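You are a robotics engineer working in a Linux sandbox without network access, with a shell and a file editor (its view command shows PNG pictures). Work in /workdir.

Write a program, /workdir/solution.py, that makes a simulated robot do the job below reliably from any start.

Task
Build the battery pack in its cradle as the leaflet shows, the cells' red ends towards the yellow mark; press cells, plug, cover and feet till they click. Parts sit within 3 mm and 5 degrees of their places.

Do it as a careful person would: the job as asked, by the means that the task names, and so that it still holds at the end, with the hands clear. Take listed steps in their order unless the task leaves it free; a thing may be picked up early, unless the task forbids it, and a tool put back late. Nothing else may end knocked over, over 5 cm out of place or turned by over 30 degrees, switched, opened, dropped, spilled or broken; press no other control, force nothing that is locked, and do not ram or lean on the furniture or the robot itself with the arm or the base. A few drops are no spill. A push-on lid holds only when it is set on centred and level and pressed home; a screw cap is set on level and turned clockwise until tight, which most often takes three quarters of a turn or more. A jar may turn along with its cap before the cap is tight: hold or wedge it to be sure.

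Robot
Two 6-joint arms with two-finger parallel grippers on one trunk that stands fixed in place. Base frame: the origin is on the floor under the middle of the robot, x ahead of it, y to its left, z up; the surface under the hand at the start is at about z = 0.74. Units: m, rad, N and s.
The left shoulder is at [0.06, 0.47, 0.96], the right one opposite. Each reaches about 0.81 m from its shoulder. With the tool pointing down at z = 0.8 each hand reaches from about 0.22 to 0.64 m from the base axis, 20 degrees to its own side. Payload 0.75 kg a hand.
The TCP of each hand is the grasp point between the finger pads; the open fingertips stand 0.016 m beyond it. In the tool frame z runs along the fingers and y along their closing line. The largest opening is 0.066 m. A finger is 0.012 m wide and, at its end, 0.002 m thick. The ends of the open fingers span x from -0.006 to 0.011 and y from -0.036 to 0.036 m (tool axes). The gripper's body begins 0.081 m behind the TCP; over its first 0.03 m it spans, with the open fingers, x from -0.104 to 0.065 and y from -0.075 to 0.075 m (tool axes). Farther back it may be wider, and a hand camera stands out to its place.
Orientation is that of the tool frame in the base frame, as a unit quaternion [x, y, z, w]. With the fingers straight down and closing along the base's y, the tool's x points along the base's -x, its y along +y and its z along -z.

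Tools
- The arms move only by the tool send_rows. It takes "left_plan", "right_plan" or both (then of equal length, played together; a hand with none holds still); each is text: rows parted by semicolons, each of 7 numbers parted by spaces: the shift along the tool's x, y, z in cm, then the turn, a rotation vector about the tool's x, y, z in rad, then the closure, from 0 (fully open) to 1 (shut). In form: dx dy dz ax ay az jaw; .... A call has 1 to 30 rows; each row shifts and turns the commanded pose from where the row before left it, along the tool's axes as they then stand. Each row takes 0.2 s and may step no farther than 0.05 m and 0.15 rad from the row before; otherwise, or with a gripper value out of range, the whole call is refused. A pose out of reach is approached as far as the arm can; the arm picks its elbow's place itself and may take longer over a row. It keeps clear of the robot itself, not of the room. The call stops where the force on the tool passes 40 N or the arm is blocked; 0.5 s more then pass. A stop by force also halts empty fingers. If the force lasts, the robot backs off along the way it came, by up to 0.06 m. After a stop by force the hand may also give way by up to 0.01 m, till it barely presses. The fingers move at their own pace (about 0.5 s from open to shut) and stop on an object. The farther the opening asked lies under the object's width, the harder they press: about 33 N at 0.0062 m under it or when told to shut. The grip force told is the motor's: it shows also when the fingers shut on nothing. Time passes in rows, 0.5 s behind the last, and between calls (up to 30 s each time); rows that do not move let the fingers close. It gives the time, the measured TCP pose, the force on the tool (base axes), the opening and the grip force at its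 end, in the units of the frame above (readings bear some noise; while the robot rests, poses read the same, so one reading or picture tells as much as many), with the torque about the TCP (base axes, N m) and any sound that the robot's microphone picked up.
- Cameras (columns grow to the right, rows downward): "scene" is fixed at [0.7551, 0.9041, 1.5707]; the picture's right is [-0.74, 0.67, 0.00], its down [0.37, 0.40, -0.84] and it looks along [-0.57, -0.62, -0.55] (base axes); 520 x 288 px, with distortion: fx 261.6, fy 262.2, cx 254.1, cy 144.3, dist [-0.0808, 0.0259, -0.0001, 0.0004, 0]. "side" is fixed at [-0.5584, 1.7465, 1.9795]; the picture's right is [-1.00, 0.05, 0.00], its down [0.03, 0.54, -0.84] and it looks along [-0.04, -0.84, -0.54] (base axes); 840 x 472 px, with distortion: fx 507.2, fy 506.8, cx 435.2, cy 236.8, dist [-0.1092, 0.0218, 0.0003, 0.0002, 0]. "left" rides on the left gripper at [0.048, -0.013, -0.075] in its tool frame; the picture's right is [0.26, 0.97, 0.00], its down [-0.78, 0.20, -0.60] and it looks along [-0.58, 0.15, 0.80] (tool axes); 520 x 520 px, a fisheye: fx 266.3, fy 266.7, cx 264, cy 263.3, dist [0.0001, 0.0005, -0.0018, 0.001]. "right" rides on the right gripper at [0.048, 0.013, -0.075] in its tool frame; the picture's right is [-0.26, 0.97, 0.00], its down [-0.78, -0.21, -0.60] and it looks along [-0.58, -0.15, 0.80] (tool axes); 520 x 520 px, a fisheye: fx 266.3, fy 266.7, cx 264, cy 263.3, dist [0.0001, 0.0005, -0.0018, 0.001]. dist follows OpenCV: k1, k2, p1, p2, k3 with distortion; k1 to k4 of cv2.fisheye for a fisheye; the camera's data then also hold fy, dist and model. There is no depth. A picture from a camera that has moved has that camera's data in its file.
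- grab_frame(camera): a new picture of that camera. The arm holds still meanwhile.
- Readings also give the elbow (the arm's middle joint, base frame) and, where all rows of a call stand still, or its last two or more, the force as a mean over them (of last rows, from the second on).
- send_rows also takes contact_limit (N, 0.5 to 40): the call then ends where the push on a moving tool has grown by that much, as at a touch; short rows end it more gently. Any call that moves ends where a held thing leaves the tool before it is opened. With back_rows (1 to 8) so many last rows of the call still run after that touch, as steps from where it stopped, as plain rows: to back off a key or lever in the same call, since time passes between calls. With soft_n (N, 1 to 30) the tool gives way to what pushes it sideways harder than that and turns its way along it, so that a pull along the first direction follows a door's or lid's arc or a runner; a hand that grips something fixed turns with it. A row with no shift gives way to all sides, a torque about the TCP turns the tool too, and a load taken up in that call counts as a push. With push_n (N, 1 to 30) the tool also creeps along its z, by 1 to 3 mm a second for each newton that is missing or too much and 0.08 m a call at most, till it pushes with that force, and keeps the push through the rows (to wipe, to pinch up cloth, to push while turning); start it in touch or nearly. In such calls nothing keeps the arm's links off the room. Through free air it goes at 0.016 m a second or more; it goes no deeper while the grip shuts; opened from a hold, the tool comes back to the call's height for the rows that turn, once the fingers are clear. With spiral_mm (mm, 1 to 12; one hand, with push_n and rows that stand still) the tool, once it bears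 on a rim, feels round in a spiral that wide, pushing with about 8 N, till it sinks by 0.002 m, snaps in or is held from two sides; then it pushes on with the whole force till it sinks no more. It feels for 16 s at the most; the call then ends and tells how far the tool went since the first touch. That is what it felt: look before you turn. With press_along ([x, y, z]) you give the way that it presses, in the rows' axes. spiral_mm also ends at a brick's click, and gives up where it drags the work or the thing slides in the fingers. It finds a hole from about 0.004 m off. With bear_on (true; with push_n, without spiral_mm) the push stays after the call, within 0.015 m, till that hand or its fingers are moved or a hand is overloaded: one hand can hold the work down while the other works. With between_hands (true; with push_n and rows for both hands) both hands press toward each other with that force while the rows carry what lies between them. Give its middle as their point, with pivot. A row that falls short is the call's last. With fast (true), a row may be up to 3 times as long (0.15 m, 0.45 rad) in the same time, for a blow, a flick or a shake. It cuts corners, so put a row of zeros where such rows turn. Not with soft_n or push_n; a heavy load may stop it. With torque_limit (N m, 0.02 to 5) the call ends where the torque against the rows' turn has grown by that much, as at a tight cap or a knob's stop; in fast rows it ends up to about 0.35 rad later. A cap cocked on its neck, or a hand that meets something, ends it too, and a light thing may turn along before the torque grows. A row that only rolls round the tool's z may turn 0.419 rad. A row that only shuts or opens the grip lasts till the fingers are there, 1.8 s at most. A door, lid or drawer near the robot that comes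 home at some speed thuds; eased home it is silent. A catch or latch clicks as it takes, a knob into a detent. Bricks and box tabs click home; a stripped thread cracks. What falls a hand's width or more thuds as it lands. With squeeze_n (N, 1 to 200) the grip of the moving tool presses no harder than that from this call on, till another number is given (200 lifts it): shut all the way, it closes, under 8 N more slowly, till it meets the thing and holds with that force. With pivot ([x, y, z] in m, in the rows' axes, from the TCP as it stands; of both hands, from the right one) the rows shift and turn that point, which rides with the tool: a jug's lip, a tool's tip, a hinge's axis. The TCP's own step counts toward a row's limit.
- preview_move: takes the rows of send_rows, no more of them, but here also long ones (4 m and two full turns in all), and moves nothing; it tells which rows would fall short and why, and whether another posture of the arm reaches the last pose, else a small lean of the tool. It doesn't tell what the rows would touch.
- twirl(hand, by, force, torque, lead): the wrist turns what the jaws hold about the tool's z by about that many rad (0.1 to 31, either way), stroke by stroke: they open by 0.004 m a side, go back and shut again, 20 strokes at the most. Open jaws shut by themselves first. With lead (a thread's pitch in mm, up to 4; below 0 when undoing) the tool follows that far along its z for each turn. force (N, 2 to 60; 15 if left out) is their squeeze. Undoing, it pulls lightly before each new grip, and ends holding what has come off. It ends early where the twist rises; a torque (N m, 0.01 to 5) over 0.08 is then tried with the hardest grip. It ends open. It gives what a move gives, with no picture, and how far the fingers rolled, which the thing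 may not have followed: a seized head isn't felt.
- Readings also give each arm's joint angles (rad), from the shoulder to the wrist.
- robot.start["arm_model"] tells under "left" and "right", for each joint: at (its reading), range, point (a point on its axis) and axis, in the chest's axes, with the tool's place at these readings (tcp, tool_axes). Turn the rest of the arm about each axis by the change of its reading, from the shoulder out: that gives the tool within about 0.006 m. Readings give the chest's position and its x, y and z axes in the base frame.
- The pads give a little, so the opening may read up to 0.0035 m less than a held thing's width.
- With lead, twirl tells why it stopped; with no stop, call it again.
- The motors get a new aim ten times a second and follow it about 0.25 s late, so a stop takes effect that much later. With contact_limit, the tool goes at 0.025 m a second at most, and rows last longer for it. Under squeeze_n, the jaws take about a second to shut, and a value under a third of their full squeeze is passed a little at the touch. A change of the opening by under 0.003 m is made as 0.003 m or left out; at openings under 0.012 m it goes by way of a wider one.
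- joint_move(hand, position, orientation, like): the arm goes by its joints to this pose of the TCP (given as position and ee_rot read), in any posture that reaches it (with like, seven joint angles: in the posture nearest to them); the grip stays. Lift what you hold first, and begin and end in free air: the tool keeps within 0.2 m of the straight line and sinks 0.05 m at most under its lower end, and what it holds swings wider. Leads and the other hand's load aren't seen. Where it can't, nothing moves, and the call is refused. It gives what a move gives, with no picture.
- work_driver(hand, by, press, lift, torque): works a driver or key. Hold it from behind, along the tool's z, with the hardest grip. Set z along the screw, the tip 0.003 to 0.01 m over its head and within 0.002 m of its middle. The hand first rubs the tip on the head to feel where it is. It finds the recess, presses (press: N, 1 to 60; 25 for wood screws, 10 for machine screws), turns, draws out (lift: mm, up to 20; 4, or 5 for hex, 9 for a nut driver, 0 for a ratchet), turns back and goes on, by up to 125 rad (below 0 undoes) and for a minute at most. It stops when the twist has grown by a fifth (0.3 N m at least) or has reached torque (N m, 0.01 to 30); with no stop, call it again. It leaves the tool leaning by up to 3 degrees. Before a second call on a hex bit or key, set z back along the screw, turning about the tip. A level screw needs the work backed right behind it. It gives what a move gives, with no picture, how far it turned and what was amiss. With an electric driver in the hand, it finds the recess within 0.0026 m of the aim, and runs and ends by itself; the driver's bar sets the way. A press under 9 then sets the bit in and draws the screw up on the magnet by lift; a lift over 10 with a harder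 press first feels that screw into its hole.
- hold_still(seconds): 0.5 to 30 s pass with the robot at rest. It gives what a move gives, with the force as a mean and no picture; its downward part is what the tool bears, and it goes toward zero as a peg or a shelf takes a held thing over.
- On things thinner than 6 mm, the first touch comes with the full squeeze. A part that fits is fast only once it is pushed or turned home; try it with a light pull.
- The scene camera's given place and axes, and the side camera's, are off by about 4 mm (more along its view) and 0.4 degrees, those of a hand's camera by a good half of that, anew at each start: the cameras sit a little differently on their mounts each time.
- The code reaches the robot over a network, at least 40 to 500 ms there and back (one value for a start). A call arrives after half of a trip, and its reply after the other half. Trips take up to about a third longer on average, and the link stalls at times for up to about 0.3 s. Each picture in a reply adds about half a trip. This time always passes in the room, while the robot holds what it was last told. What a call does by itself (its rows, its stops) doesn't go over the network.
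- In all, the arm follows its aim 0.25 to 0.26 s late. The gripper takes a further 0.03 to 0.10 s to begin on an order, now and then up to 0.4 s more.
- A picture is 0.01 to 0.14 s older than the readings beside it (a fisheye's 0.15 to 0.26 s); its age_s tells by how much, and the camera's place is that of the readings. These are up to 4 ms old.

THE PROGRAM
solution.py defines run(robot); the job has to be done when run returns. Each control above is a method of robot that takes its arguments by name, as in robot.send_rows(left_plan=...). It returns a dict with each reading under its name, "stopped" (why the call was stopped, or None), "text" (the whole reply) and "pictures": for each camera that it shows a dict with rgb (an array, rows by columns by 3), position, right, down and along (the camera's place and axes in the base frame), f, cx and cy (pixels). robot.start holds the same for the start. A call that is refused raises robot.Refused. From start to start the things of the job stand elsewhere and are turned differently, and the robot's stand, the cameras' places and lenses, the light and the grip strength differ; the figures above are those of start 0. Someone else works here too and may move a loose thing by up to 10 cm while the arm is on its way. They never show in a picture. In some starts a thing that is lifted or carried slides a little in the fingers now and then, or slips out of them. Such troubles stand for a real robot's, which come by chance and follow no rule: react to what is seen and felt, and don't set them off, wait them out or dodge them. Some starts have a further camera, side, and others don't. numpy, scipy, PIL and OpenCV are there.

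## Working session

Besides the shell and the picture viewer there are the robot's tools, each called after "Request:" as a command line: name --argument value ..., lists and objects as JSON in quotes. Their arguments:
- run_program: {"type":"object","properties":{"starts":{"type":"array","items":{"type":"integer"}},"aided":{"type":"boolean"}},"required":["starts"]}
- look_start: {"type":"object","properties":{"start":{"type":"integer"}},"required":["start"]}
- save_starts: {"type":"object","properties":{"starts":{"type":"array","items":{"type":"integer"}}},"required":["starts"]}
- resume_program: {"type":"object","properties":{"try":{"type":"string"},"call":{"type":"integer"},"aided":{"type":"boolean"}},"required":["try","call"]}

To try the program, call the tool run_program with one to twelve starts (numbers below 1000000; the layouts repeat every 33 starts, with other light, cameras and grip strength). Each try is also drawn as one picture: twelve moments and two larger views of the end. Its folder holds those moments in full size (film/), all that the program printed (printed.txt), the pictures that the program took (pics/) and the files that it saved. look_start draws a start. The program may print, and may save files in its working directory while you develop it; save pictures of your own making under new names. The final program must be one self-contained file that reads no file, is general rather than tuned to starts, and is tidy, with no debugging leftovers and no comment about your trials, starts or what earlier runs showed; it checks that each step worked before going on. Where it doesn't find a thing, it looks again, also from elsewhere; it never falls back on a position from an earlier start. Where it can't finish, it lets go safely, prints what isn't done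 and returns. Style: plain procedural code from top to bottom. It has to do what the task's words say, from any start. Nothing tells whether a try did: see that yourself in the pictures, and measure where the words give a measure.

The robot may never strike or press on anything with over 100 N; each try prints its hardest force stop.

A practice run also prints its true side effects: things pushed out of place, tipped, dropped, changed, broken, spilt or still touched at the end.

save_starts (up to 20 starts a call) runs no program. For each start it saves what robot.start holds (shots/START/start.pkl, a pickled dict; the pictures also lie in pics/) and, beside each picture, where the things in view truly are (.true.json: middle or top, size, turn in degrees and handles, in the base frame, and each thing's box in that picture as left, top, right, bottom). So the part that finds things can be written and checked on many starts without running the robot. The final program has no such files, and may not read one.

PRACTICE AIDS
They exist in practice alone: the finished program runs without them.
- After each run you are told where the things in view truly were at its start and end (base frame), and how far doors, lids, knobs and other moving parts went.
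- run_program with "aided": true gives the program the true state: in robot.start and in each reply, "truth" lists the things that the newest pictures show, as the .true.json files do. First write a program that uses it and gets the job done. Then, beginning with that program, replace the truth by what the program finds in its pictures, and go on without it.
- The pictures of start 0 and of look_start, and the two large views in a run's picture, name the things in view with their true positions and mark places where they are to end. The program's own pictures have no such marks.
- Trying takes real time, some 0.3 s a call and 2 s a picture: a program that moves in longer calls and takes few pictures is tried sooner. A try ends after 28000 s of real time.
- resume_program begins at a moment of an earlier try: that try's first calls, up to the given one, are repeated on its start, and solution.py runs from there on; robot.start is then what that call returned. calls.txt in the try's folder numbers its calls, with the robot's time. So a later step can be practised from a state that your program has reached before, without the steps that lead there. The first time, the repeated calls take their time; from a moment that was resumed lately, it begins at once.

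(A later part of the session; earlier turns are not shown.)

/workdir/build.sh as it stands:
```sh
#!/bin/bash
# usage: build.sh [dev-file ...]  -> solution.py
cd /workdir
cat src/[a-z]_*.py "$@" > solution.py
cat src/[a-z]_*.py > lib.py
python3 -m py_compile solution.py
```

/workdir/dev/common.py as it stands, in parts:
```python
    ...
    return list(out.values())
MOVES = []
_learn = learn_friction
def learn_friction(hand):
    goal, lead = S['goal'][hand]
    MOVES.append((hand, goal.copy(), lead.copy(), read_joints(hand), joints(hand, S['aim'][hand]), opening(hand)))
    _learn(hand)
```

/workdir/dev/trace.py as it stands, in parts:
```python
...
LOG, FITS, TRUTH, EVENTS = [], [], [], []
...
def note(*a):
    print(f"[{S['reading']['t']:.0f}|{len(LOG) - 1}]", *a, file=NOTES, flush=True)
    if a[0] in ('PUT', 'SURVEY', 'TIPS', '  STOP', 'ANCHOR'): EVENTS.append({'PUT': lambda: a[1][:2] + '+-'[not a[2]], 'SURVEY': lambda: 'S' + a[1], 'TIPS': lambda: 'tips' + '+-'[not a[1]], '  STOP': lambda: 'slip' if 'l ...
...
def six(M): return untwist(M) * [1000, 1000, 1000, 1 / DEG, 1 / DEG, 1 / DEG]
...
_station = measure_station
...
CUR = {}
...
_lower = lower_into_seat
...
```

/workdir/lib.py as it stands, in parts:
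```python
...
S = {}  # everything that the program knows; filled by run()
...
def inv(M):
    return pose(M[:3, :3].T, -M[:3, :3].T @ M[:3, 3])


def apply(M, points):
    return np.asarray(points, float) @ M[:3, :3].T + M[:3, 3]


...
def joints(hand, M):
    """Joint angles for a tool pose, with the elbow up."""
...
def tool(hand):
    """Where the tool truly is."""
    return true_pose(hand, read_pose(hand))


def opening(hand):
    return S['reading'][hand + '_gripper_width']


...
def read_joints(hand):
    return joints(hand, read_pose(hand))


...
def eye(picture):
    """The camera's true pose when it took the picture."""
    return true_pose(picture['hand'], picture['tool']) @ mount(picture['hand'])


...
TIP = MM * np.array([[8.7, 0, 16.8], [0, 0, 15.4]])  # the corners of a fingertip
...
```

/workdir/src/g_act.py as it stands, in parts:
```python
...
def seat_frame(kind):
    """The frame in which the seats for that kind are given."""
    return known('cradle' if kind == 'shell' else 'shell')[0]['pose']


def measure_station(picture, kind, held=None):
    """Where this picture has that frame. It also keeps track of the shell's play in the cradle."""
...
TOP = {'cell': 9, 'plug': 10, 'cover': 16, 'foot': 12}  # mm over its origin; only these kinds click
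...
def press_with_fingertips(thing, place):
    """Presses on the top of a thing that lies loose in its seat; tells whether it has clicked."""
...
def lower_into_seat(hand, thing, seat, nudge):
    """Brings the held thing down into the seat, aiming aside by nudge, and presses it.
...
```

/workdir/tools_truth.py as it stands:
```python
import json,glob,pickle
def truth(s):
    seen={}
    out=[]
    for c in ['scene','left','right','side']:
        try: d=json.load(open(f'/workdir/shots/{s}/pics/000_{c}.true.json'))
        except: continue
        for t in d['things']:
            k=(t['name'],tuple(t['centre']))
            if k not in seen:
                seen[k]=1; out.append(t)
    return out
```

```bash
cd /workdir && cat src/g_act.py src/z_run.py
```

```text
# ---------------------------------------------------------------- moving about

def underside(kind):
    """Points along the lower and upper rims of a thing."""
    low, high = np.reshape(SOLIDS[kind][0], (3, 2)).T * MM
    return np.array([(x, y, z) for x in np.linspace(low[0], high[0], int((high[0] - low[0]) / 0.012) + 2)
                     for y in np.linspace(low[1], high[1], 3) for z in (low[2], high[2])])


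def travel(hand, goal, held=None):
    """Goes to the pose, no higher than is needed to pass over everything; tells whether it got there."""
    points = np.vstack([finger_points(max(opening(hand), S['jaw'][hand])), BODY])
    if held:
        points = np.vstack([points, apply(held['grip'], underside(held['kind']))])
    path = np.array([tool(hand)] + route(hand, tool(hand), goal, 0.015))
    heights = widened(np.maximum(height_map(held), np.clip(2 * S['strangers'], 0.012, 0.135)), 25)
    z = path[:, 2, 3] + np.clip(sinking(heights, path, points) + 0.018, 0, None)
    z = np.maximum.reduce([z, np.r_[z[1:], 0], np.r_[0, z[:-1]]])
    z = np.minimum(np.maximum.accumulate(z), np.maximum.accumulate(z[::-1])[::-1])
    raised = [pulled_in(hand, shift(z=height - M[2, 3]) @ M) for M, height in zip(path, z)]
    first, last = (raised[:1] * 2 * int(z[0] - path[0, 2, 3] > 0.004)), (raised[-1:] * int(z[-1] - goal[2, 3] > 0.004))
    return move(hand, *first, *raised[1:-1][::1 if held else 2], *last * 2, goal)


def carry(hand, goal, thing):
    """Travels with the thing, going higher if the arm is stopped; tells whether the fingers still hold it."""
    if not travel(hand, goal, thing) and holds(hand, thing):
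        rise(hand, 0.04)
        travel(hand, goal, thing)
    return holds(hand, thing)


def settle(hand, goal, across, height, pace=0.012, free=True):
    """Moves straight to the pose and tries again while the tool misses it by more than across or height."""
    for _ in range(5):
        if not move(hand, goal, pace=pace, free=free):
            return False
        miss = (tool(hand) - goal)[:3, 3]
        if np.hypot(miss[0], miss[1]) < across and abs(miss[2]) < height:
            break
    return True


def rise(hand, height):
    return move(hand, pulled_in(hand, shift(z=height) @ tool(hand)), pace=0.012, free=False)


def go_to_rest(hand):
    S['jaw'][hand] = WIDEST
    if np.linalg.norm(tool(hand)[:3, 3] - rest_pose(hand)[:3, 3]) > 0.03 and not travel(hand, rest_pose(hand)):
        rise(hand, 0.08)
        travel(hand, rest_pose(hand))


def look_around():
    """Finds all loose things anew."""
    for hand in HANDS:
        go_to_rest(hand)
    survey(overview())
    move_both({hand: [rest_pose(hand)] for hand in HANDS})


# ---------------------------------------------------------------- measuring from close by

def close_views(point, count):
    """Pictures of the point from near by and from different sides."""
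    options = {hand: [view_pose(hand, point, distance, yaw * DEG, tilt) for distance in (0.16, 0.22) for yaw in range(0, 360, 30)
                      for tilt in (0, 16)] for hand in HANDS}
    options = {hand: [M for M in poses if M is not None] for hand, poses in options.items()}
    pictures, maps = [], terrain()
    for _ in range(count):
        cost, hand, M = cheapest(options, maps, WIDEST)
        if cost > 8:
            break
        go_to_rest(OTHER[hand])
        S['jaw'][hand] = WIDEST
        travel(hand, M)
        pictures.append(look(hand))
        options = {hand: [other for other in options[hand] if np.linalg.norm(((other - M) @ mount(hand))[:2, 3]) > 0.05]}
    return pictures


def inspect(thing):
    """Finds a small thing anew from near by; tells whether it is there."""
    kind, point = thing['kind'], thing['pose'][:3, 3]
    pictures = close_views(point, 2)
    if pictures:
        S['things'] = [one for one in S['things'] if one is not thing]
        count = len(S['things'])
        find(pictures, kind, point[:2], (0.06, 0.06))
        return len(S['things']) > count
    return True


def track(picture, thing):
    """Measures a resting thing anew; tells whether it is about where it was thought to be."""
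    kind, boxes, start = thing['kind'], others(thing), thing['pose']
    height, lean = 0.0012, 0.03 if kind == 'cell' else 0.01
    if kind == 'foot' and start[2, 3] < TABLE + 0.003:  # its outline tells little about its height
        height, start = 0.0003, shift(z=TABLE - start[2, 3]) @ start
    result = refit([picture], kind, start, 0.002, height, lean, boxes)
    if result['share'] < 0.7:
        start = scan(picture, SHAPES[kind], start, 0.009, 10 * DEG, boxes)
        result = clearly_better(result, refit([picture], kind, start, 0.003, height, lean, boxes))
    if result['share'] < (0.4 if kind == 'foot' else 0.5) or result['count'] < 14:
        return False
    thing['pose'] = result['pose']
    return True


def clearly_better(usual, other):
    return other if other['count'] > 1.15 * usual['count'] + 3 else usual


def squeezed(grip):
    """The pose in the tool frame that a thing takes when the fingers shut on it."""
    axis = np.abs(grip[1, :3]).argmax()
    side = grip[:3, axis] * np.sign(grip[1, axis])
    turn = rot(np.cross(side, [0, 1, 0]))
    at_tips = apply(inv(grip), TIP.mean(0)) * (np.arange(3) != axis)
    return pose(turn @ grip[:3, :3], TIP.mean(0) - turn @ grip[:3, :3] @ at_tips)


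def measure_grip(picture, thing):
    """Measures how the thing lies between the fingers; tells whether it is seen there."""
    kind, frame = thing['kind'], true_pose(picture['hand'], picture['tool'])
    closing = np.abs(thing['grip'][1, :3]) > 0.7
    usual = HELD_FOOT_SHAPES if kind == 'foot' else [SHAPES[kind]]
    results = []
    for shapes, slide, turn, radii in ((usual + SHADED_SHAPES.get(kind, []), 0.0008, 1 * DEG, (5, 3, 2, 2)),
                                       (usual, 0.005, 8 * DEG, (16, 12, 9, 7, 5, 3, 2, 2))):
        spread = np.r_[np.where(closing, 0.0005, slide), np.where(closing, turn, 1 * DEG)]
        if kind == 'cell':
            spread[3] = 1e-5
        fits = [fit([picture], shape, frame @ thing['grip'], spread, radii=radii) for shape in shapes]
        results.append(max(fits, key=lambda result: result['count']))
    result = clearly_better(*results)
    if result['share'] < 0.45 or result['count'] < 10:
        return False
    thing['grip'] = inv(frame) @ result['pose']
    return True


def seat_frame(kind):
    """The frame in which the seats for that kind are given."""
    return known('cradle' if kind == 'shell' else 'shell')[0]['pose']


def measure_station(picture, kind, held=None):
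    """Where this picture has that frame. It also keeps track of the shell's play in the cradle."""
    cradle, = known('cradle')
    frame = true_pose(picture['hand'], picture['tool'])
    boxes = [bulk(dict(held, pose=frame @ held['grip']), 1.5 * MM)] if held else []
    boxes += others(held, cradle, *known('cover', True))
    pack = [bulk(thing, MM) for thing in known('shell', True) + known('cover', True)]
    good = lambda result: result['share'] > 0.45 and result['count'] > 25
    spread = np.array([0.0008] * 3 + [0.004] * 3)
    plate = fit([picture], cradle_shape, cradle['pose'], spread, boxes + pack, (5, 3, 2, 2))
    change = plate['pose'] @ inv(cradle['pose']) if good(plate) else np.eye(4)
    if kind == 'shell':
        return change @ cradle['pose']
    start = change @ seat_frame(kind)
    result = fit([picture], SHAPES['closed pack' if known('cover', True) else 'shell'], start,
                 [0.0009, 0.0006, 0.0002, 0.001, 0.001, 0.004], boxes, (6, 4, 3, 2, 2))
    if not good(result):
        return start
    sure = good(plate) * (1 - np.diag(np.linalg.inv(plate['info'] + np.diag(spread ** -2))) / spread ** 2)
    play = seat_frame(kind) @ twist(untwist(inv(start) @ result['pose']) * sure * [1, 1, 0, 0, 0, 1]) @ inv(seat_frame(kind))
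    for thing in S['things']:
        if thing['placed'] and thing is not cradle:
            thing['pose'] = play @ thing['pose']
    return result['pose']


def offset_from_seat(picture, thing, seat):
    """The thing's pose relative to its seat, or None if it is not seen near there."""
    kind = thing['kind']
    station = measure_station(picture, kind)
    start = station @ inv(seat_frame(kind)) @ thing['pose']
    result = refit([picture], kind, upright(start) if kind == 'cell' else start, 0.003, 0.0007 if kind == 'foot' else 0.003,
                   0.05, others(thing, *known('cradle')))
    if result['share'] < 0.4 or result['count'] < 12:
        return None
    return min((inv(X) @ result['pose'] for X in variants(kind, station @ seat, (0,), True)), key=lambda X: -X[0, 0])


# ---------------------------------------------------------------- taking and putting

def holds(hand, thing):
    width = thickness(thing['kind'], inv(thing['grip']))
    return not S['slipped'] and width - 0.005 < opening(hand) < width + 0.004


def let_go(hand, thing):
    relax(hand)
    thing['pose'] = tool(hand) @ thing['grip']
    set_jaw(hand, thickness(thing['kind'], inv(thing['grip'])) + 0.004)
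    rise(hand, 0.02)
    S['jaw'][hand] = WIDEST
    rise(hand, 0.025)


def take(plan):
    """Picks the thing up as planned; tells whether the hand holds it."""
    hand, thing, G = plan['hand'], plan['thing'], plan['grasp']
    kind, planned = thing['kind'], thing['pose']
    in_thing = inv(planned) @ plan['from'] @ G
    go_to_rest(OTHER[hand])
    S['jaw'][hand] = WIDEST
    there = travel(hand, shift(z=0.06) @ planned @ in_thing)
    for height in (0.03, 0.018):
        if not there or not track(look(hand), thing):
            return start_over(hand, planned @ in_thing)
        miss = untwist(inv(planned) @ thing['pose'])
        if np.linalg.norm(miss[:3]) > 0.01 or np.linalg.norm(miss[3:]) > 12 * DEG:
            return False
        goal = thing['pose'] @ in_thing
        if height < 0.02:
            S['jaw'][hand] = min(thickness(kind, G) + LEEWAY + ASKEW_LEEWAY * abs(in_thing[0, 1]) * (kind == 'cell'), WIDEST)
        there = settle(hand, shift(z=height) @ goal, 0.0013 if height < 0.02 else 0.01, 0.01)
    if not there or not settle(hand, goal, 0.003, 0.0013, 0.006, False):
        return start_over(hand, goal)
    set_jaw(hand, 0)
    at_pick, S['slipped'] = tool(hand), False
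    thing['grip'] = squeezed(inv(at_pick) @ goal @ inv(G))
    if holds(hand, thing) and rise(hand, 0.03):
        if measure_grip(look(hand), thing):
            return True
        move(hand, at_pick, pace=0.007, free=False)
    let_go(hand, thing)
    return start_over(hand, goal)


def start_over(hand, grasp_pose):
    """Notes that a grasp has failed and looks at everything again."""
    S['failed'].append((hand, grasp_pose))
    rise(hand, 0.03)
    look_around()
    return False


def set_down(plan):
    """Puts the held thing on a free spot of the bench."""
    hand, thing = plan['hand'], plan['thing']
    goal = lambda height: shift(z=height) @ plan['to'] @ inv(thing['grip'])
    if carry(hand, goal(0.025), thing):
        measure_grip(look(hand), thing)
        move(hand, goal(0.008))
        move(hand, goal(0), pace=0.004, free=False)
        push(hand, np.array([0, 0, -2.0]), 2, 0.001)
    let_go(hand, thing)
    thing['pose'] = plan['rest']
    if S['slipped'] or not track(look(hand), thing) and thing['kind'] != 'plug':
        look_around()


# How high over its seat a thing is still free, where it begins to bear, and under which height it is surely in.
MOUTH = {'shell': 0.011, 'cell': 0.016, 'board': 0.015, 'plug': 0.009, 'cover': 0.012, 'foot': 0.008}
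BEARS = {'shell': 0.0, 'cell': 0.004, 'board': 0.001, 'plug': 0.002, 'cover': 0.003, 'foot': 0.002}
ENTERED = {'shell': 0.002, 'cell': 0.008, 'board': 0.002, 'plug': 0.0045, 'cover': 0.0048, 'foot': 0.0032}
TOP = {'cell': 9, 'plug': 10, 'cover': 16, 'foot': 12}  # mm over its origin; only these kinds click


def press(hand, forces, clicks):
    """Bears down with each force in turn, till more than so many clicks have been heard."""
    for force in forces:
        if S['clicks'] > clicks or push(hand, np.array([0, 0, -force]), 3, 0.0015)['stopped']:
            break


def press_with_fingertips(thing, place):
    """Presses on the top of a thing that lies loose in its seat; tells whether it has clicked."""
    kind, clicks = thing['kind'], S['clicks']
    for along in {'cover': (0, -45, 45), 'cell': (0, -12, 12)}.get(kind, (0, 0)):
        poses = grasps((0, 180) if kind == 'cell' else (0, 90, 180, 270), PITCHES, (along,), TOP[kind] + 5, 0.7 * MM)
        cost, hand, goal = cheapest(dict.fromkeys(HANDS, list(place @ np.array(poses))), terrain(thing), 0)
        if cost > 10:
            continue
        go_to_rest(OTHER[hand])
        S['jaw'][hand] = 0
        if travel(hand, shift(z=0.02) @ goal) and settle(hand, shift(z=0.004) @ goal, 0.001, 0.003):
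            move(hand, shift(z=-0.002) @ goal, pace=0.003, free=False)
            press(hand, (4, 10, 16, 21, 26), clicks)
            relax(hand)
        rise(hand, 0.03)
        if S['clicks'] > clicks:
            return True
    return False


def lower_into_seat(hand, thing, seat, nudge):
    """Brings the held thing down into the seat, aiming aside by nudge, and presses it.

    Gives its offset from the seat as the arm reads it, or None if it has slipped out."""
    kind, clicks = thing['kind'], S['clicks']
    goal = lambda height: shift(*nudge, height) @ place @ inv(thing['grip'])
    offset = lambda: (tool(hand) @ thing['grip'] - place)[:3, 3]
    for height, across in ((MOUTH[kind] + 0.003, 0.003), (MOUTH[kind], 0.0008)):
        picture = look(hand)
        measure_grip(picture, thing)
        place = measure_station(picture, kind, thing) @ seat
        settle(hand, goal(height), across, 0.003)
        if not holds(hand, thing):
            return None
    move(hand, goal(BEARS[kind]), pace=0.003, free=False)
    press(hand, (3, 8), clicks)
    if (offset()[2] < ENTERED[kind]) == (kind in TOP):
        press(hand, (14, 20) if kind in TOP else (13,), clicks)
    return offset()


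def put_in(plan, seat):
    """Brings the held thing into its seat and presses it home; tells whether it sits there."""
    hand, thing = plan['hand'], plan['thing']
    kind, clicks, nudge = thing['kind'], S['clicks'], np.zeros(2)
    as_held, entered = inv(seat_frame(kind)) @ plan['to'], False
    carry(hand, shift(z=MOUTH[kind] + 0.018) @ plan['to'] @ inv(thing['grip']), thing)
    for _ in range(5):
        miss = lower_into_seat(hand, thing, as_held, nudge) if holds(hand, thing) else None
        entered = S['clicks'] > clicks or miss is not None and miss[2] < ENTERED[kind] and np.hypot(*miss[:2]) < 0.003
        if entered or miss is None:
            break
        nudge = -unit(miss[:2]) * np.clip(0.002 - np.hypot(*miss[:2]), 0, 0.001)
        relax(hand)
        rise(hand, max(MOUTH[kind] + 0.004 - miss[2], 0.005))
    if not entered and holds(hand, thing) and kind != 'board':
        set_down(dict(plan, to=plan['from'], rest=thing['pose']))
        return False
    if not entered and holds(hand, thing):
        lower_into_seat(hand, thing, as_held, np.zeros(2))
    slipped = not entered and not holds(hand, thing)
    let_go(hand, thing)
    if kind == 'shell' and not slipped:
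        move(hand, view_pose(hand, plan['to'][:3, 3], 0.17, yaw_of(plan['to']) + np.pi / 2 * SIDE[hand]))
    offset = None if slipped else offset_from_seat(look(hand), thing, seat)
    if S['clicks'] == clicks:
        if offset is None:
            look_around()
            return False
        thing['pose'] = seat_frame(kind) @ seat @ offset
        if np.abs(offset[:2, 3]).max() > (0.004 if kind in ('cell', 'cover') else 0.0027) or abs(yaw_of(offset)) > 5 * DEG:
            return False
        if not (press_with_fingertips(thing, seat_frame(kind) @ seat) if kind in TOP else offset[2, 3] < 0.0025 and offset[2, 2] > np.cos(4 * DEG)):
            return False
    thing.update(pose=seat_frame(kind) @ seat @ (lying(*offset[:2, 3], 0, yaw_of(offset)) if kind == 'shell' else np.eye(4)), placed=True)
    return True


# ---------------------------------------------------------------- the job

def begin(robot):
    S.clear()
    S.update(robot=robot, reading=dict(robot.start), sightings=[], failed=[], clicks=0, slipped=False, goal={}, cradle=lying(0, 0, CRADLE_TOP, 0))
    for key in ('offsets', 'mount'):
        S[key] = {hand: np.zeros(6) for hand in HANDS}
    S['aim'] = {hand: read_pose(hand) for hand in HANDS}
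    S['band'] = {hand: BAND.copy() for hand in HANDS}
    S['jaw'] = {hand: WIDEST for hand in HANDS}
    for hand in HANDS:
        anchor(hand)


def clear_cradle():
    for _ in range(10):
        cells = [cell for cell in known('cell', False) if in_the_way(cell)]
        if not cells:
            return True
        plan = plan_seating(cells, [seat_frame('shell') @ SHELL_SEAT @ FAR_ROW[1]], park=True)
        if np.isfinite(plan['cost']) and take(plan):
            set_down(plan)
    return False


def install(kind, seats):
    """Brings things of that kind into all the seats; tells whether that has worked."""
    seats = list(seats)
    for _ in range(2 * len(seats) + 5):
        if not known(kind, False) or kind == 'plug' and not inspect(known(kind)[0]):
            look_around()
            continue
        loose = known(kind, False)
        plan = plan_seating([thing for thing in loose if in_the_way(thing)] or loose, [seat_frame(kind) @ seat for seat in seats])
        if not np.isfinite(plan['cost']):
            look_around()
        elif take(plan):
            if plan['spot']:
                set_down(plan)
            elif put_in(plan, seats[plan['seat']]):
                seats.pop(plan['seat'])
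        if not seats:
            return True
    return False


def run(robot):
    begin(robot)
    pictures = overview()
    if not find_cradle(pictures):
        print('Nothing is done: the cradle was not found.')
        return
    refine_calibration()
    S['things'] = [{'kind': 'cradle', 'pose': S['cradle'], 'placed': True}]
    survey(pictures)
    clear_cradle()
    for kind, seats in (('shell', [SHELL_SEAT]), ('cell', FAR_ROW), ('cell', NEAR_ROW), ('board', [BOARD_SEAT]),
                        ('plug', [PLUG_SEAT]), ('cover', [COVER_SEAT]), ('foot', FOOT_SEATS)):
        if not install(kind, seats):
            print('Not done: the', kind, 'and what comes after it.')
            break
    for hand in HANDS:
        go_to_rest(hand)
```

```bash
cd /workdir && cat dev/trace.py show.py tpush.py tplan.py off.py; ls runs data
```

```text
import pickle, time, traceback
np.set_printoptions(linewidth=200, suppress=True, precision=1)
LOG, FITS, TRUTH, EVENTS = [], [], [], []
NOTES = open('notes.txt', 'w')
def note(*a):
    print(f"[{S['reading']['t']:.0f}|{len(LOG) - 1}]", *a, file=NOTES, flush=True)
    if a[0] in ('PUT', 'SURVEY', 'TIPS', '  STOP', 'ANCHOR'): EVENTS.append({'PUT': lambda: a[1][:2] + '+-'[not a[2]], 'SURVEY': lambda: 'S' + a[1], 'TIPS': lambda: 'tips' + '+-'[not a[1]], '  STOP': lambda: 'slip' if 'left the' in a[1] else 'STOP', 'ANCHOR': lambda: 'anchor'}[a[0]]())
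_look = look
def look(hand):
    raw = S['robot'].grab_frame(camera=hand)
    p = prepare(hand, raw['pictures'][hand], opening(hand))
    p['index'] = len(LOG)
    LOG.append({k: v for k, v in p.items() if k not in ('smooth', 'free')})
    LOG[-1].update(t=S['reading']['t'], truth=raw.get('truth'), things=[dict(t) for t in S.get('things', [])])
    return p
_fit = fit
def fit(pictures, shape, start, spread, boxes=(), *a, **k):
    r = _fit(pictures, shape, start, spread, boxes, *a, **k)
    FITS.append(dict(r, pics=[p.get('index') for p in pictures], shape=shape.__name__.replace('<lambda>', 'foot_shape'), start=start, spread=spread, boxes=boxes))
    return r
def six(M): return untwist(M) * [1000, 1000, 1000, 1 / DEG, 1 / DEG, 1 / DEG]
def lean(M): return int(np.degrees(np.arccos(min(1, -M[2, 2]))))
_plan = plan_seating
def plan_seating(things, seats, park=False):
    p = _plan(things, seats, park)
    if np.isfinite(p['cost']):
        note('PLAN', things[0]['kind'], p['hand'], 'spot' if p['spot'] else f"seat{p['seat']}", f"cost {p['cost']:.1f} lean", lean(p['from'] @ p['grasp']), lean(p['to'] @ p['grasp']), 'from', p['from'][:3, 3] * 1000, 'to', p['to'][:3, 3] * 1000)
    else: note('PLAN', things[0]['kind'], 'none')
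    return p
_track = track
def track(picture, thing):
    before = thing['pose']; n = len(FITS)
    ok = _track(picture, thing)
    r = max(FITS[n:], key=lambda r: r['count'])
    note(' track', ok, six(inv(before) @ r['pose']), r['count'], f"{r['share']:.2f}")
    return ok
_grip = measure_grip
def measure_grip(picture, thing):
    before = thing['grip']; n = len(FITS)
    ok = _grip(picture, thing)
    note(' grip', ok, six(inv(before) @ thing['grip']), [(f['count'], round(float(f['share']), 2)) for f in FITS[n:]], f"w {picture['opening'] * 1000:.1f}")
    return ok
_station = measure_station
def measure_station(picture, held=None):
    n = len(FITS)
    r = _station(picture, held)
    C = S['cradle']
    note(' station', six(inv(C) @ r @ C), [(f['count'], round(float(f['share']), 2)) for f in FITS[n:]])
    return r
_settle = settle
def settle(hand, goal, *a, **k):
    r = _settle(hand, goal, *a, **k)
    e = tool(hand) @ inv(goal)
    note(' settle', (tool(hand)[:3, 3] - goal[:3, 3]) * 1000, rotvec(e[:3, :3]) / DEG)
    return r
_send = send
def send(paths, **options):
    r = _send(paths, **options)
    if r['stopped']: note('  STOP', r['stopped'][:150])
    for line in r['text'].split('\n'):
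        if not line.startswith(('t:', 'left', 'right', 'chest', 'stopped', 'stops so')): note('  SAID', line[:150])
    return r
CUR = {}
_push = push
def push(hand, force, *a, **k):
    r = _push(hand, force, *a, **k)
    if CUR.get('plan') and not CUR['plan']['spot']:
        p = CUR['plan']; F = inv(seat_frame(p['thing']['kind']))
        at = (tool(hand) @ p['thing']['grip'])[:3, 3] if opening(hand) > 0.005 or p['thing']['kind'] == 'board' else apply(tool(hand), TIP.mean(0))
        note('  push', -force[2], (apply(F, at) - apply(F, p['to'][:3, 3])) * 1000, r[hand + '_wrist_force'][2])
    return r
_take = take
def take(plan):
    CUR['plan'] = plan
    r = _take(plan)
    note('TAKE', r, apply(inv(plan['thing']['grip']), TIP).round(4).ravel() * 1000 if r else '')
    return r
_lower = lower_into_seat
def lower_into_seat(plan):
    r = _lower(plan); note('LOWER', r); return r
_offset = offset_from_seat
def offset_from_seat(*a):
    r = _offset(*a); note(' offset', None if r is None else six(r), FITS[-1]['count'], f"{FITS[-1]['share']:.2f}"); return r
_tips = press_with_fingertips
def press_with_fingertips(*a):
    r = _tips(*a); note('TIPS', r); return r
_put = put_in
def put_in(plan, seat):
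    r = _put(plan, seat); note('PUT', plan['thing']['kind'], r)
    CUR['bad'] = CUR.get('bad', 0) + (not r)
    if CUR['bad'] > 4: raise Exception('too many bad puts')
    return r
_anchor = anchor
def anchor(hand):
    if LOG: note('ANCHOR', hand, tool(hand)[:3, 3] * 1000)
    _anchor(hand)
_inspect = inspect
def inspect(thing):
    r = _inspect(thing); note('INSPECT', r, [t['pose'][2, :3] for t in known(thing['kind'])]); return r
_survey = survey
def survey(pictures):
    _survey(pictures)
    note('SURVEY', ''.join(str(len(known(k))) for k in COUNT))
    CUR['surveys'] = CUR.get('surveys', 0) + 1
    if CUR['surveys'] > 7: raise Exception('too many surveys')
_run = run
def run(robot):
    try: _run(robot)
    except Exception: traceback.print_exc(file=__import__('sys').stdout)
    finally:
        keep = {k: S[k] for k in S if k not in ('robot', 'reading')}
        pickle.dump(dict(pics=LOG, fits=FITS, S=keep), open('log.pkl', 'wb'))
        print(' '.join(EVENTS), 'cpu', round(time.process_time()))
"""./py show.py run idx[,idx..] [scale] [cols] : pictures with the fits drawn"""
from off import *
import sys
def pic_with_fits(d, i, scale=1.0, g=0.7, fits=True):
    p = d['pics'][i]
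    im = cv2.resize(gam(p['rgb'], g), None, fx=scale, fy=scale, interpolation=cv2.INTER_CUBIC)
    for f in d['fits'] if fits else ():
        if f['pics'] == [i] and hasattr(lib, f['shape']):
            X = f['pose']; cam = eye(p); o = getattr(lib, f['shape'])(apply(inv(X), cam[:3, 3]))
            o = o[~hidden(apply(X, o[:, :3]), cam[:3, 3], f['boxes'])]
            if len(o) < 2: continue
            found, normal, st, free = find_edges(p, inv(cam) @ X, o, 2)
            miss = ((pixels(p, apply(inv(cam) @ X, o[:, :3])) - found) * normal).sum(1)
            im = overlay(p, X, o[free], scale, im=im, agree=((st > 3) & (abs(miss) < 1))[free])
    cv2.putText(im, str(i), (5, 20), 0, 0.7, (255, 255, 0), 2)
    return im
if __name__ == '__main__':
    d = load_run(sys.argv[1]); sc = float(sys.argv[3]) if len(sys.argv) > 3 else 1.0
    ims = [pic_with_fits(d, abs(int(i)), sc, fits=not i.startswith('-'))[:int(430 * sc)] for i in sys.argv[2].split(',')]
    save('a', grid(ims, int(sys.argv[4]) if len(sys.argv) > 4 else 3))
import sys,re,glob
rows=[]
for f in sorted(glob.glob(f'runs/{sys.argv[1]}_*/notes.txt')):
    kind=None; st=[0,0,0]; cur=None
    for l in open(f):
        l=l.split('] ',1)[1].strip()
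        num=lambda s:[float(x) for x in re.search(r'\[(.*?)\]',s).group(1).split()]
        if l.startswith('PLAN'): w=l.split(); kind=w[1]; lean=w[8] if len(w)>8 else ''; hand=w[2][0]; cur=None
        elif l.startswith('station'): st=num(l)[:3]; cur=None
        elif l.startswith('push'):
            v=num(l); v=[a-b for a,b in zip(v,st)]
            if cur is None: cur=dict(run=f.split('/')[1][9:],kind=kind,lean=hand+lean,first=v,z=[]); rows.append(cur)
            cur['z'].append(f"{float(l.split()[1]):.0f}:{v[2]:.1f}"); cur['last']=v
        elif l.startswith(('LOWER','TIPS')):
            if cur is None: cur=dict(run=f.split('/')[1][9:],kind=kind,lean=hand+lean,first=[0,0,0],last=[0,0,0],z=[]); rows.append(cur)
            cur['res']=l; cur=None
for k in sys.argv[2].split(','):
    for r in rows:
        if r['kind']==k: print(k,r['run'],r['lean'],'xy %.1f %.1f -> %.1f %.1f'%(*r['first'][:2],*r['last'][:2]),' '.join(r['z']),r.get('res'))
from off import *
from tools_truth import truth
import time,sys
def fake_world(s):
    T=truth(s%33); S.clear(); S['things']=[]; S['failed']=[]; S['offsets']={h:np.zeros(6) for h in HANDS}
    g=lambda n:[t for t in T if t['name']==n]
    h=g('cell holder'); b=g('protection board')[0]
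    L=g('leaflet'); drive=g('laptop drive'); fan=g('dusty fan')
    dx,dy=(np.array(drive[0]['centre'][:2])-[0.492,0.275]) if drive else (np.array(fan[0]['centre'][:2])-[0.447,-0.57])
    S['cradle']=lying(0.493+dx,-0.10+dy,CRADLE_TOP,-np.pi/2)
    add=lambda k,X,p=False:S['things'].append(dict(kind=k,pose=X,placed=p))
    add('cradle',S['cradle'],True)
    at=lambda t,z:lying(*t['centre'][:2],z,t['yaw']*DEG)
    for t in h: add('holder',at(t,TABLE))
    add('board',at(b,0.744)); add('shell',at(g('battery shell')[0],TABLE)@shift(-0.009)); add('cover',at(g('battery cover')[0],TABLE))
    for t in g('battery cell'): add('cell',at(t,t['centre'][2]))
    for t in g('rubber foot'): add('foot',at(t,TABLE))
    for t in g('plug block'): add('plug',at(t,0.748)@pose(rz(np.pi*(s//33%2==0))@ry(-np.pi/2)))
    x,y=MAP[...,0]-dx,MAP[...,1]-dy; H=np.zeros(x.shape,np.float32)
    lx,ly,ya=(L[0]['centre'][0]-dx,L[0]['centre'][1]-dy,(L[0]['yaw']+90)*DEG) if L else (0.75,-0.14,0)
    u=(x-lx)*np.cos(ya)+(y-ly)*np.sin(ya)+0.105; v=-(x-lx)*np.sin(ya)+(y-ly)*np.cos(ya)
    H=np.where((u>0)&(abs(v)<0.22),np.minimum(0.015+1.8*u,0.27),H)
    H=np.where((np.hypot(x-0.492,y-0.275)<0.05),0.12,H); H=np.where(np.hypot(x-.447,y+.57)<0.04,0.03,H); H=np.where((y<-0.64)|(y>0.25)&(x>0.6),0.08,H)
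    S['strangers']=H.astype(np.float32); S['bare']=(H==0)&(x>0.255)&((y<0.2)|(x>0.42))
def simulate(s):
    fake_world(s); out=[]; t0=time.time()
    def do(things,seats,park=False):
        for k in range(4):
            p=plan_seating(things,seats,park)
            if not np.isfinite(p['cost']): out.append(things[0]['kind']+':FAIL'); things[0]['placed']=True; return 0
            lean=lambda M:int(np.degrees(np.arccos(min(1,-(M@p['grasp'])[2,2]))))
            out.append(f"{things[0]['kind'][:2]}{'>' if p['spot'] else ':'}{p['hand'][0].upper()}{p['cost']:.0f}({lean(p['from'])},{lean(p['to'])})")
            p['thing']['pose']=p['rest'] if p['spot'] else seats[p['seat']]
            if park: return
            if not p['spot']: p['thing']['placed']=True; return p['seat']
    sh=S['cradle']@SHELL_SEAT
    while True:
        w=[t for t in known('cell',False) if in_the_way(t)]
        if not w: break
        do(w,[sh@FAR_ROW[1]],True)
    do(known('shell'),[sh])
    for kind,row in (('cell',FAR_ROW),('cell',NEAR_ROW),('board',[BOARD_SEAT]),('plug',[PLUG_SEAT]),('cover',[COVER_SEAT]),('foot',FOOT_SEATS)):
        seats=[sh@x for x in row]
        while seats and known(kind,False): seats.pop(do(known(kind,False),seats) or 0)
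    print(s,(S['cradle'][:2,3]*100).round(),' '.join(out),round(time.time()-t0),flush=True)
for s in sys.argv[1:]: simulate(int(s))
from lib import *
import lib, pickle
from tools_view import save, grid
np.set_printoptions(linewidth=200, suppress=True, precision=2)
def load_run(path):
    d = pickle.load(open(path + '/log.pkl', 'rb'))
    S.clear(); S.update(d['S'])
    for p in d['pics']:
        p['smooth'] = cv2.GaussianBlur(p['rgb'].astype(np.float32), (0, 0), 0.7)
        p['free'] = free_view(p)
    return d
def gam(im, g=0.5):
    return (255 * (np.clip(im, 0, 255) / 255.0) ** g).astype(np.uint8)
def ortho(p, frame, hx, hy, step, g=1.0, ticks=10, gain=1.0):
    """hx, hy, step in mm; y is up"""
    x, y = np.meshgrid(np.arange(-hx, hx + 1e-9, step), np.arange(hy, -hy - 1e-9, -step))
    at = pixels(p, apply(inv(eye(p)) @ frame, np.dstack([x, y, 0 * x]) * MM)).astype(np.float32)
    im = gam(cv2.remap(p['rgb'], at, None, cv2.INTER_CUBIC) * gain, g)
    if ticks:
        for t in np.arange(-(hx // ticks) * ticks, hx + 1e-9, ticks):
            u = int(round((t + hx) / step)); cv2.line(im, (u, 0), (u, 14 if t == 0 else 6), (255, 0, 0), 1); cv2.line(im, (u, im.shape[0] - 7), (u, im.shape[0]), (255, 0, 0), 1)
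        for t in np.arange(-(hy // ticks) * ticks, hy + 1e-9, ticks):
            v = int(round((hy - t) / step)); cv2.line(im, (0, v), (14 if t == 0 else 6, v), (255, 0, 0), 1); cv2.line(im, (im.shape[1] - 7, v), (im.shape[1], v), (255, 0, 0), 1)
    return im
def overlay(p, X, outline, scale=2, g=1.0, crop=None, agree=None, im=None):
    im = cv2.resize(gam(p['rgb'], g), None, fx=scale, fy=scale, interpolation=cv2.INTER_CUBIC) if im is None else im
    at = (pixels(p, apply(inv(eye(p)) @ X, outline[:, :3])) + 0.5) * scale - 0.5
    for i, a in enumerate(at):
        c = (0, 255, 255) if agree is None or agree[i] else (255, 0, 255)
        cv2.circle(im, (int(a[0] * 16), int(a[1] * 16)), 12, c, -1, cv2.LINE_AA, 4)
    if crop:
        c = at.mean(0).astype(int); h = crop * scale // 2
        im = np.pad(im, ((h, h), (h, h), (0, 0)))[max(c[1], 0):max(c[1], 0) + 2 * h, max(c[0], 0):max(c[0], 0) + 2 * h]
    return im
def bundle(P, make, params, X, sig_p=2.0, tie=(0.5 * MM, 0.15 * DEG), rounds=(8, 6, 4, 3, 2, 2, 2), common=(0.02, 0.02, 0.002, 0.02, 0.02, 0.1), any_sign=False, least=3.0, boxes=lambda X: ()):
    """make(params dict, viewer) -> outline. Returns params, common pose, per-picture poses"""
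    names = list(params); v = np.array([params[n] for n in names], float); v0 = v.copy(); X0 = X.copy()
    n = len(v); E = np.zeros((len(P), 6))
    sp = np.array([sig_p[k] for k in names]) if isinstance(sig_p, dict) else np.full(n, sig_p)
    for radius in rounds:
        N = n + 6 + 6 * len(P)
        pr = np.r_[sp, common, np.tile([tie[0]] * 3 + [tie[1]] * 3, len(P))] ** -2.0
        H = np.diag(pr); g = pr * np.r_[v - v0, untwist(inv(X0) @ X), E.ravel()]; res = []
        for i, p in enumerate(P):
            Xi = X @ twist(E[i]); cam = eye(p); M = inv(cam) @ Xi; viewer = apply(inv(Xi), cam[:3, 3])
            o = make(dict(zip(names, v)), viewer)
            keep = ~hidden(apply(Xi, o[:, :3]), cam[:3, 3], boxes(Xi))
            found, normal, st, iv = find_edges(p, M, o, radius)
            f = lambda pts: ((pixels(p, pts) - found) * normal).sum(1)
            pts = apply(M, o[:, :3]); miss = f(pts)
            slope = np.stack([f(pts + d * 1e-5) - miss for d in M[:3, :3].T], 1) / 1e-5
            J = np.zeros((len(o), N)); Jp = np.hstack([slope, np.cross(o[:, :3], slope)])
            J[:, n:n + 6] = Jp; J[:, n + 6 + 6 * i:n + 12 + 6 * i] = Jp
            for k in range(n):
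                for dlt in (1e-3, -1e-3):
                    w = v.copy(); w[k] += dlt; o2 = make(dict(zip(names, w)), viewer)
                    if o2.shape == o.shape: J[:, k] = (f(apply(M, o2[:, :3])) - miss) / dlt; break
            w = keep * iv * np.clip(st / least - 1, 0, 1) / (1 + (miss / (0.3 * radius)) ** 2) ** 2 / (0.45 * radius) ** 2
            H += J.T @ (J * w[:, None]); g += J.T @ (w * miss); res += list(miss[(w > 0) & (np.abs(miss) < 2)])
        st = -np.linalg.solve(H, g); v = v + st[:n]; X = X @ twist(st[n:n + 6]); E += st[n + 6:].reshape(-1, 6)
    sd = np.sqrt(np.diag(np.linalg.inv(H)))[:n]
    print({k: f'{a:.2f}±{b:.2f}' for k, a, b in zip(names, v, sd)}, 'rms', round(float(np.std(res)), 2), len(res), 'pose', X[:3, 3] * 1000, rotvec(X[:3, :3]) / DEG)
    print('scatter', E.std(0) * np.r_[[1000] * 3, [1 / DEG] * 3])
    return dict(zip(names, v)), X, [X @ twist(e) for e in E]
def stack(P, Xs, frame, hx, hy, step, near=60, g=0.6, gain=1.5, ticks=5):
    acc = 0; ws = 1e-9
    x, y = np.meshgrid(np.arange(-hx, hx + 1e-9, step), np.arange(hy, -hy - 1e-9, -step))
    for p, X in zip(P, Xs):
        L = apply(frame, np.dstack([x, y, 0 * x]) * MM); v = apply(inv(X), eye(p)[:3, 3])
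        at = pixels(p, apply(inv(eye(p)) @ X, L)).astype(np.float32)
        w = cv2.remap(p['free'], at, None, cv2.INTER_LINEAR) * np.exp(-(np.linalg.norm(L[..., :2] - v[:2], axis=-1) / MM / near) ** 4)
        acc = acc + cv2.remap(p['rgb'].astype(np.float32), at, None, cv2.INTER_CUBIC) * w[..., None]; ws = ws + w
    im = gam(acc / ws[..., None] * gain, g)
    for t in np.arange(-(hx // ticks) * ticks, hx + 1e-9, ticks):
        u = int(round((t + hx) / step)); cv2.line(im, (u, 0), (u, 14 if t == 0 else 6), (255, 0, 0), 1); cv2.line(im, (u, im.shape[0] - 7), (u, im.shape[0]), (255, 0, 0), 1)
    for t in np.arange(-(hy // ticks) * ticks, hy + 1e-9, ticks):
        v = int(round((hy - t) / step)); cv2.line(im, (0, v), (14 if t == 0 else 6, v), (255, 0, 0), 1); cv2.line(im, (im.shape[1] - 7, v), (im.shape[1], v), (255, 0, 0), 1)
    return im
def plot(series, w=480, h=260, title='', dots=False, ylim=None):
    im = np.full((h, w, 3), 255, np.uint8)
    xs = np.concatenate([s[0] for s in series]); ys = np.concatenate([s[1] for s in series])
    x0, x1 = xs.min(), xs.max(); y0, y1 = ylim or (ys.min(), ys.max())
    f = lambda x, y: (int(30 + (x - x0) / (x1 - x0 + 1e-9) * (w - 40)), int(h - 15 - (y - y0) / (y1 - y0 + 1e-9) * (h - 35)))
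    if y0 < 0 < y1: cv2.line(im, f(x0, 0), f(x1, 0), (200, 200, 200))
    if x0 < 0 < x1: cv2.line(im, f(0, y0), f(0, y1), (200, 200, 200))
    for (x, y), c in zip(series, [(0, 0, 0), (220, 0, 0), (0, 0, 230), (0, 160, 0), (200, 0, 200), (0, 170, 170)] * 3):
        pts = [f(a, b) for a, b in zip(x, y)]
        if dots:
            for p in pts: cv2.circle(im, p, 2, c, -1)
        else: cv2.polylines(im, [np.int32(pts)], False, c, 1, cv2.LINE_AA)
    cv2.putText(im, f'{title} y {y0:.1f}..{y1:.1f} x {x0:.1f}..{x1:.1f}', (30, 12), 0, 0.42, (0, 0, 0))
    return im
data:
0
1
10
19
2
22
27
5
trunk.pkl

runs:
002_start1
005_start0
006_start0
007_start0
008_start0
008_start1
009_start13
009_start18
009_start3
010_start0
010_start1
010_start10
010_start19
010_start2
010_start22
010_start27
010_start5
011_start0
012_start0
012_start1
013_start0
014_start0
015_start0
015_start1
015_start2
016_start0
017_start0
017_start1
017_start2
017_start3
017_start4
017_start5
017_start6
017_start7
017_start8
017_start9
018_start0
018_start8
```

```bash
cd /workdir && python3 - <<'E'
import re
p='src/g_act.py'; s=open(p).read()
old=s[s.index("        if not (press_with_fingertips(thing, seat_frame(kind) @ seat) if kind in TOP"):s.index("    thing.update(pose=seat_frame(kind) @ seat @ (lying")]
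new='''        if kind in TOP and not press_with_fingertips(thing, seat_frame(kind) @ seat):
            return False
        if kind not in TOP and offset[2, 3] > (0.0025 if kind == 'shell' else 0.007):
            return False
'''
s=s.replace(old,new); open(p,'w').write(s)

p='dev/trace.py'; s=open(p).read()
s=s.replace("""    FITS.append(dict(r, pics=[p.get('index') for p in pictures], shape=shape.__name__.replace('<lambda>', 'foot_shape'), start=start, spread=spread, boxes=boxes))""",
"""    o = shape(apply(inv(r['pose']), eye(pictures[0])[:3, 3])).astype(np.float32) if len(pictures) == 1 else None
    FITS.append(dict(r, pics=[p.get('index') for p in pictures], outline=o, start=start, spread=spread, boxes=boxes))""")
s=s.replace("""def measure_station(picture, held=None):
    n = len(FITS)
    r = _station(picture, held)
    C = S['cradle']
    note(' station', six(inv(C) @ r @ C), [(f['count'], round(float(f['share']), 2)) for f in FITS[n:]])
    return r""","""def measure_station(picture, kind, held=None):
    n = len(FITS); before = seat_frame(kind)
    r = _station(picture, kind, held)
    CUR['station'] = r
    note(' station', six(inv(before) @ r), 'play', six(inv(before) @ seat_frame(kind))[[0, 1, 5]], [(f['count'], round(float(f['share']), 2)) for f in FITS[n:]])
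    return r""")
s=s.replace("""    if CUR.get('plan') and not CUR['plan']['spot']:
        p = CUR['plan']; F = inv(seat_frame(p['thing']['kind']))
        at = (tool(hand) @ p['thing']['grip'])[:3, 3] if opening(hand) > 0.005 or p['thing']['kind'] == 'board' else apply(tool(hand), TIP.mean(0))
        note('  push', -force[2], (apply(F, at) - apply(F, p['to'][:3, 3])) * 1000, r[hand + '_wrist_force'][2])""","""    if CUR.get('seat') is not None:
        t = CUR['plan']['thing']; F = inv(CUR['station'])
        at = (tool(hand) @ t['grip'])[:3, 3] if opening(hand) > 0.005 or t['kind'] == 'board' else apply(tool(hand), TIP.mean(0))
        note('  push', -force[2], (apply(F, at) - CUR['seat'][:3, 3]) * 1000, r[hand + '_wrist_force'][2])""")
s=s.replace("""    CUR['plan'] = plan
""","""    CUR['plan'] = plan; CUR['seat'] = None
""")
s=s.replace("""def lower_into_seat(plan):
    r = _lower(plan); note('LOWER', r); return r""","""def lower_into_seat(hand, thing, seat, nudge):
    CUR['seat'] = seat; c = S['clicks']
    r = _lower(hand, thing, seat, nudge); note('LOWER', None if r is None else r * 1000, 'clicks', S['clicks'] - c, 'nudge', nudge * 1000); return r""")
s=s.replace("""        if not line.startswith(('t:', 'left', 'right', 'chest', 'stopped', 'stops so')): note('  SAID', line[:150])""",
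"""        if not line.startswith(('t:', 'left', 'right', 'chest', 'stopped', 'stops so')) and 'stops so far' not in line: note('  SAID', line[:150])""")
s=s.replace("""_anchor = anchor""","""MOVES = []
_learn = learn_friction
def learn_friction(hand):
    goal, lead = S['goal'][hand]
    MOVES.append(dict(hand=hand, t=S['reading']['t'], goal=goal, lead=lead, aim=joints(hand, S['aim'][hand]), read=read_joints(hand), band=S['band'][hand].copy(), w=opening(hand), jaw=S['jaw'][hand]))
    _learn(hand)
_anchor = anchor""")
s=s.replace("dict(pics=LOG, fits=FITS, S=keep)","dict(pics=LOG, fits=FITS, S=keep, moves=MOVES)")
s=s.replace("CUR = {}\n","").replace("LOG, FITS, TRUTH, EVENTS = [], [], [], []","LOG, FITS, TRUTH, EVENTS, CUR = [], [], [], [], {}")
open(p,'w').write(s)

p='show.py'; s=open(p).read()
s=s.replace("""        if f['pics'] == [i] and hasattr(lib, f['shape']):
            X = f['pose']; cam = eye(p); o = getattr(lib, f['shape'])(apply(inv(X), cam[:3, 3]))""","""        if f['pics'] == [i] and f.get('outline') is not None:
            X = f['pose']; cam = eye(p); o = f['outline'].astype(float)""")
open(p,'w').write(s)
p='tpush.py'; s=open(p).read()
s=s.replace("elif l.startswith('station'): st=num(l)[:3]; cur=None","elif l.startswith('station'): cur=None")
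open(p,'w').write(s)
E
./build.sh dev/trace.py && (./py tplan.py 13 30 2>&1 | tail -5)
```

```text
13 [54. -5.] ce>R10(11,0) ce>R10(11,0) ce>R13(18,21) sh>L8(11,11) sh:L6(36,36) ce:R1(6,21) ce:R0(6,9) ce:L1(11,24) ce:R0(0,0) ce:R2(11,13) ce>L16(39,18) ce:L2(24,24) bo:R5(24,24) pl>R5(30,42) pl:R0(0,0) co:R2(11,11) fo:R0(6,6) fo>R4(24,24) fo:L1(24,24) 12
30 [54. -5.] ce>R16(24,0) sh>L7(0,0) sh:L6(29,29) ce:R1(6,21) ce:R0(6,9) ce:L1(21,22) ce:R0(0,0) ce:L3(24,24) ce:R17(26,13) bo:R5(24,24) pl>R5(30,42) pl:R0(0,0) co:R2(18,18) fo:R0(6,6) fo>R6(36,36) fo:L2(29,29) 8
```

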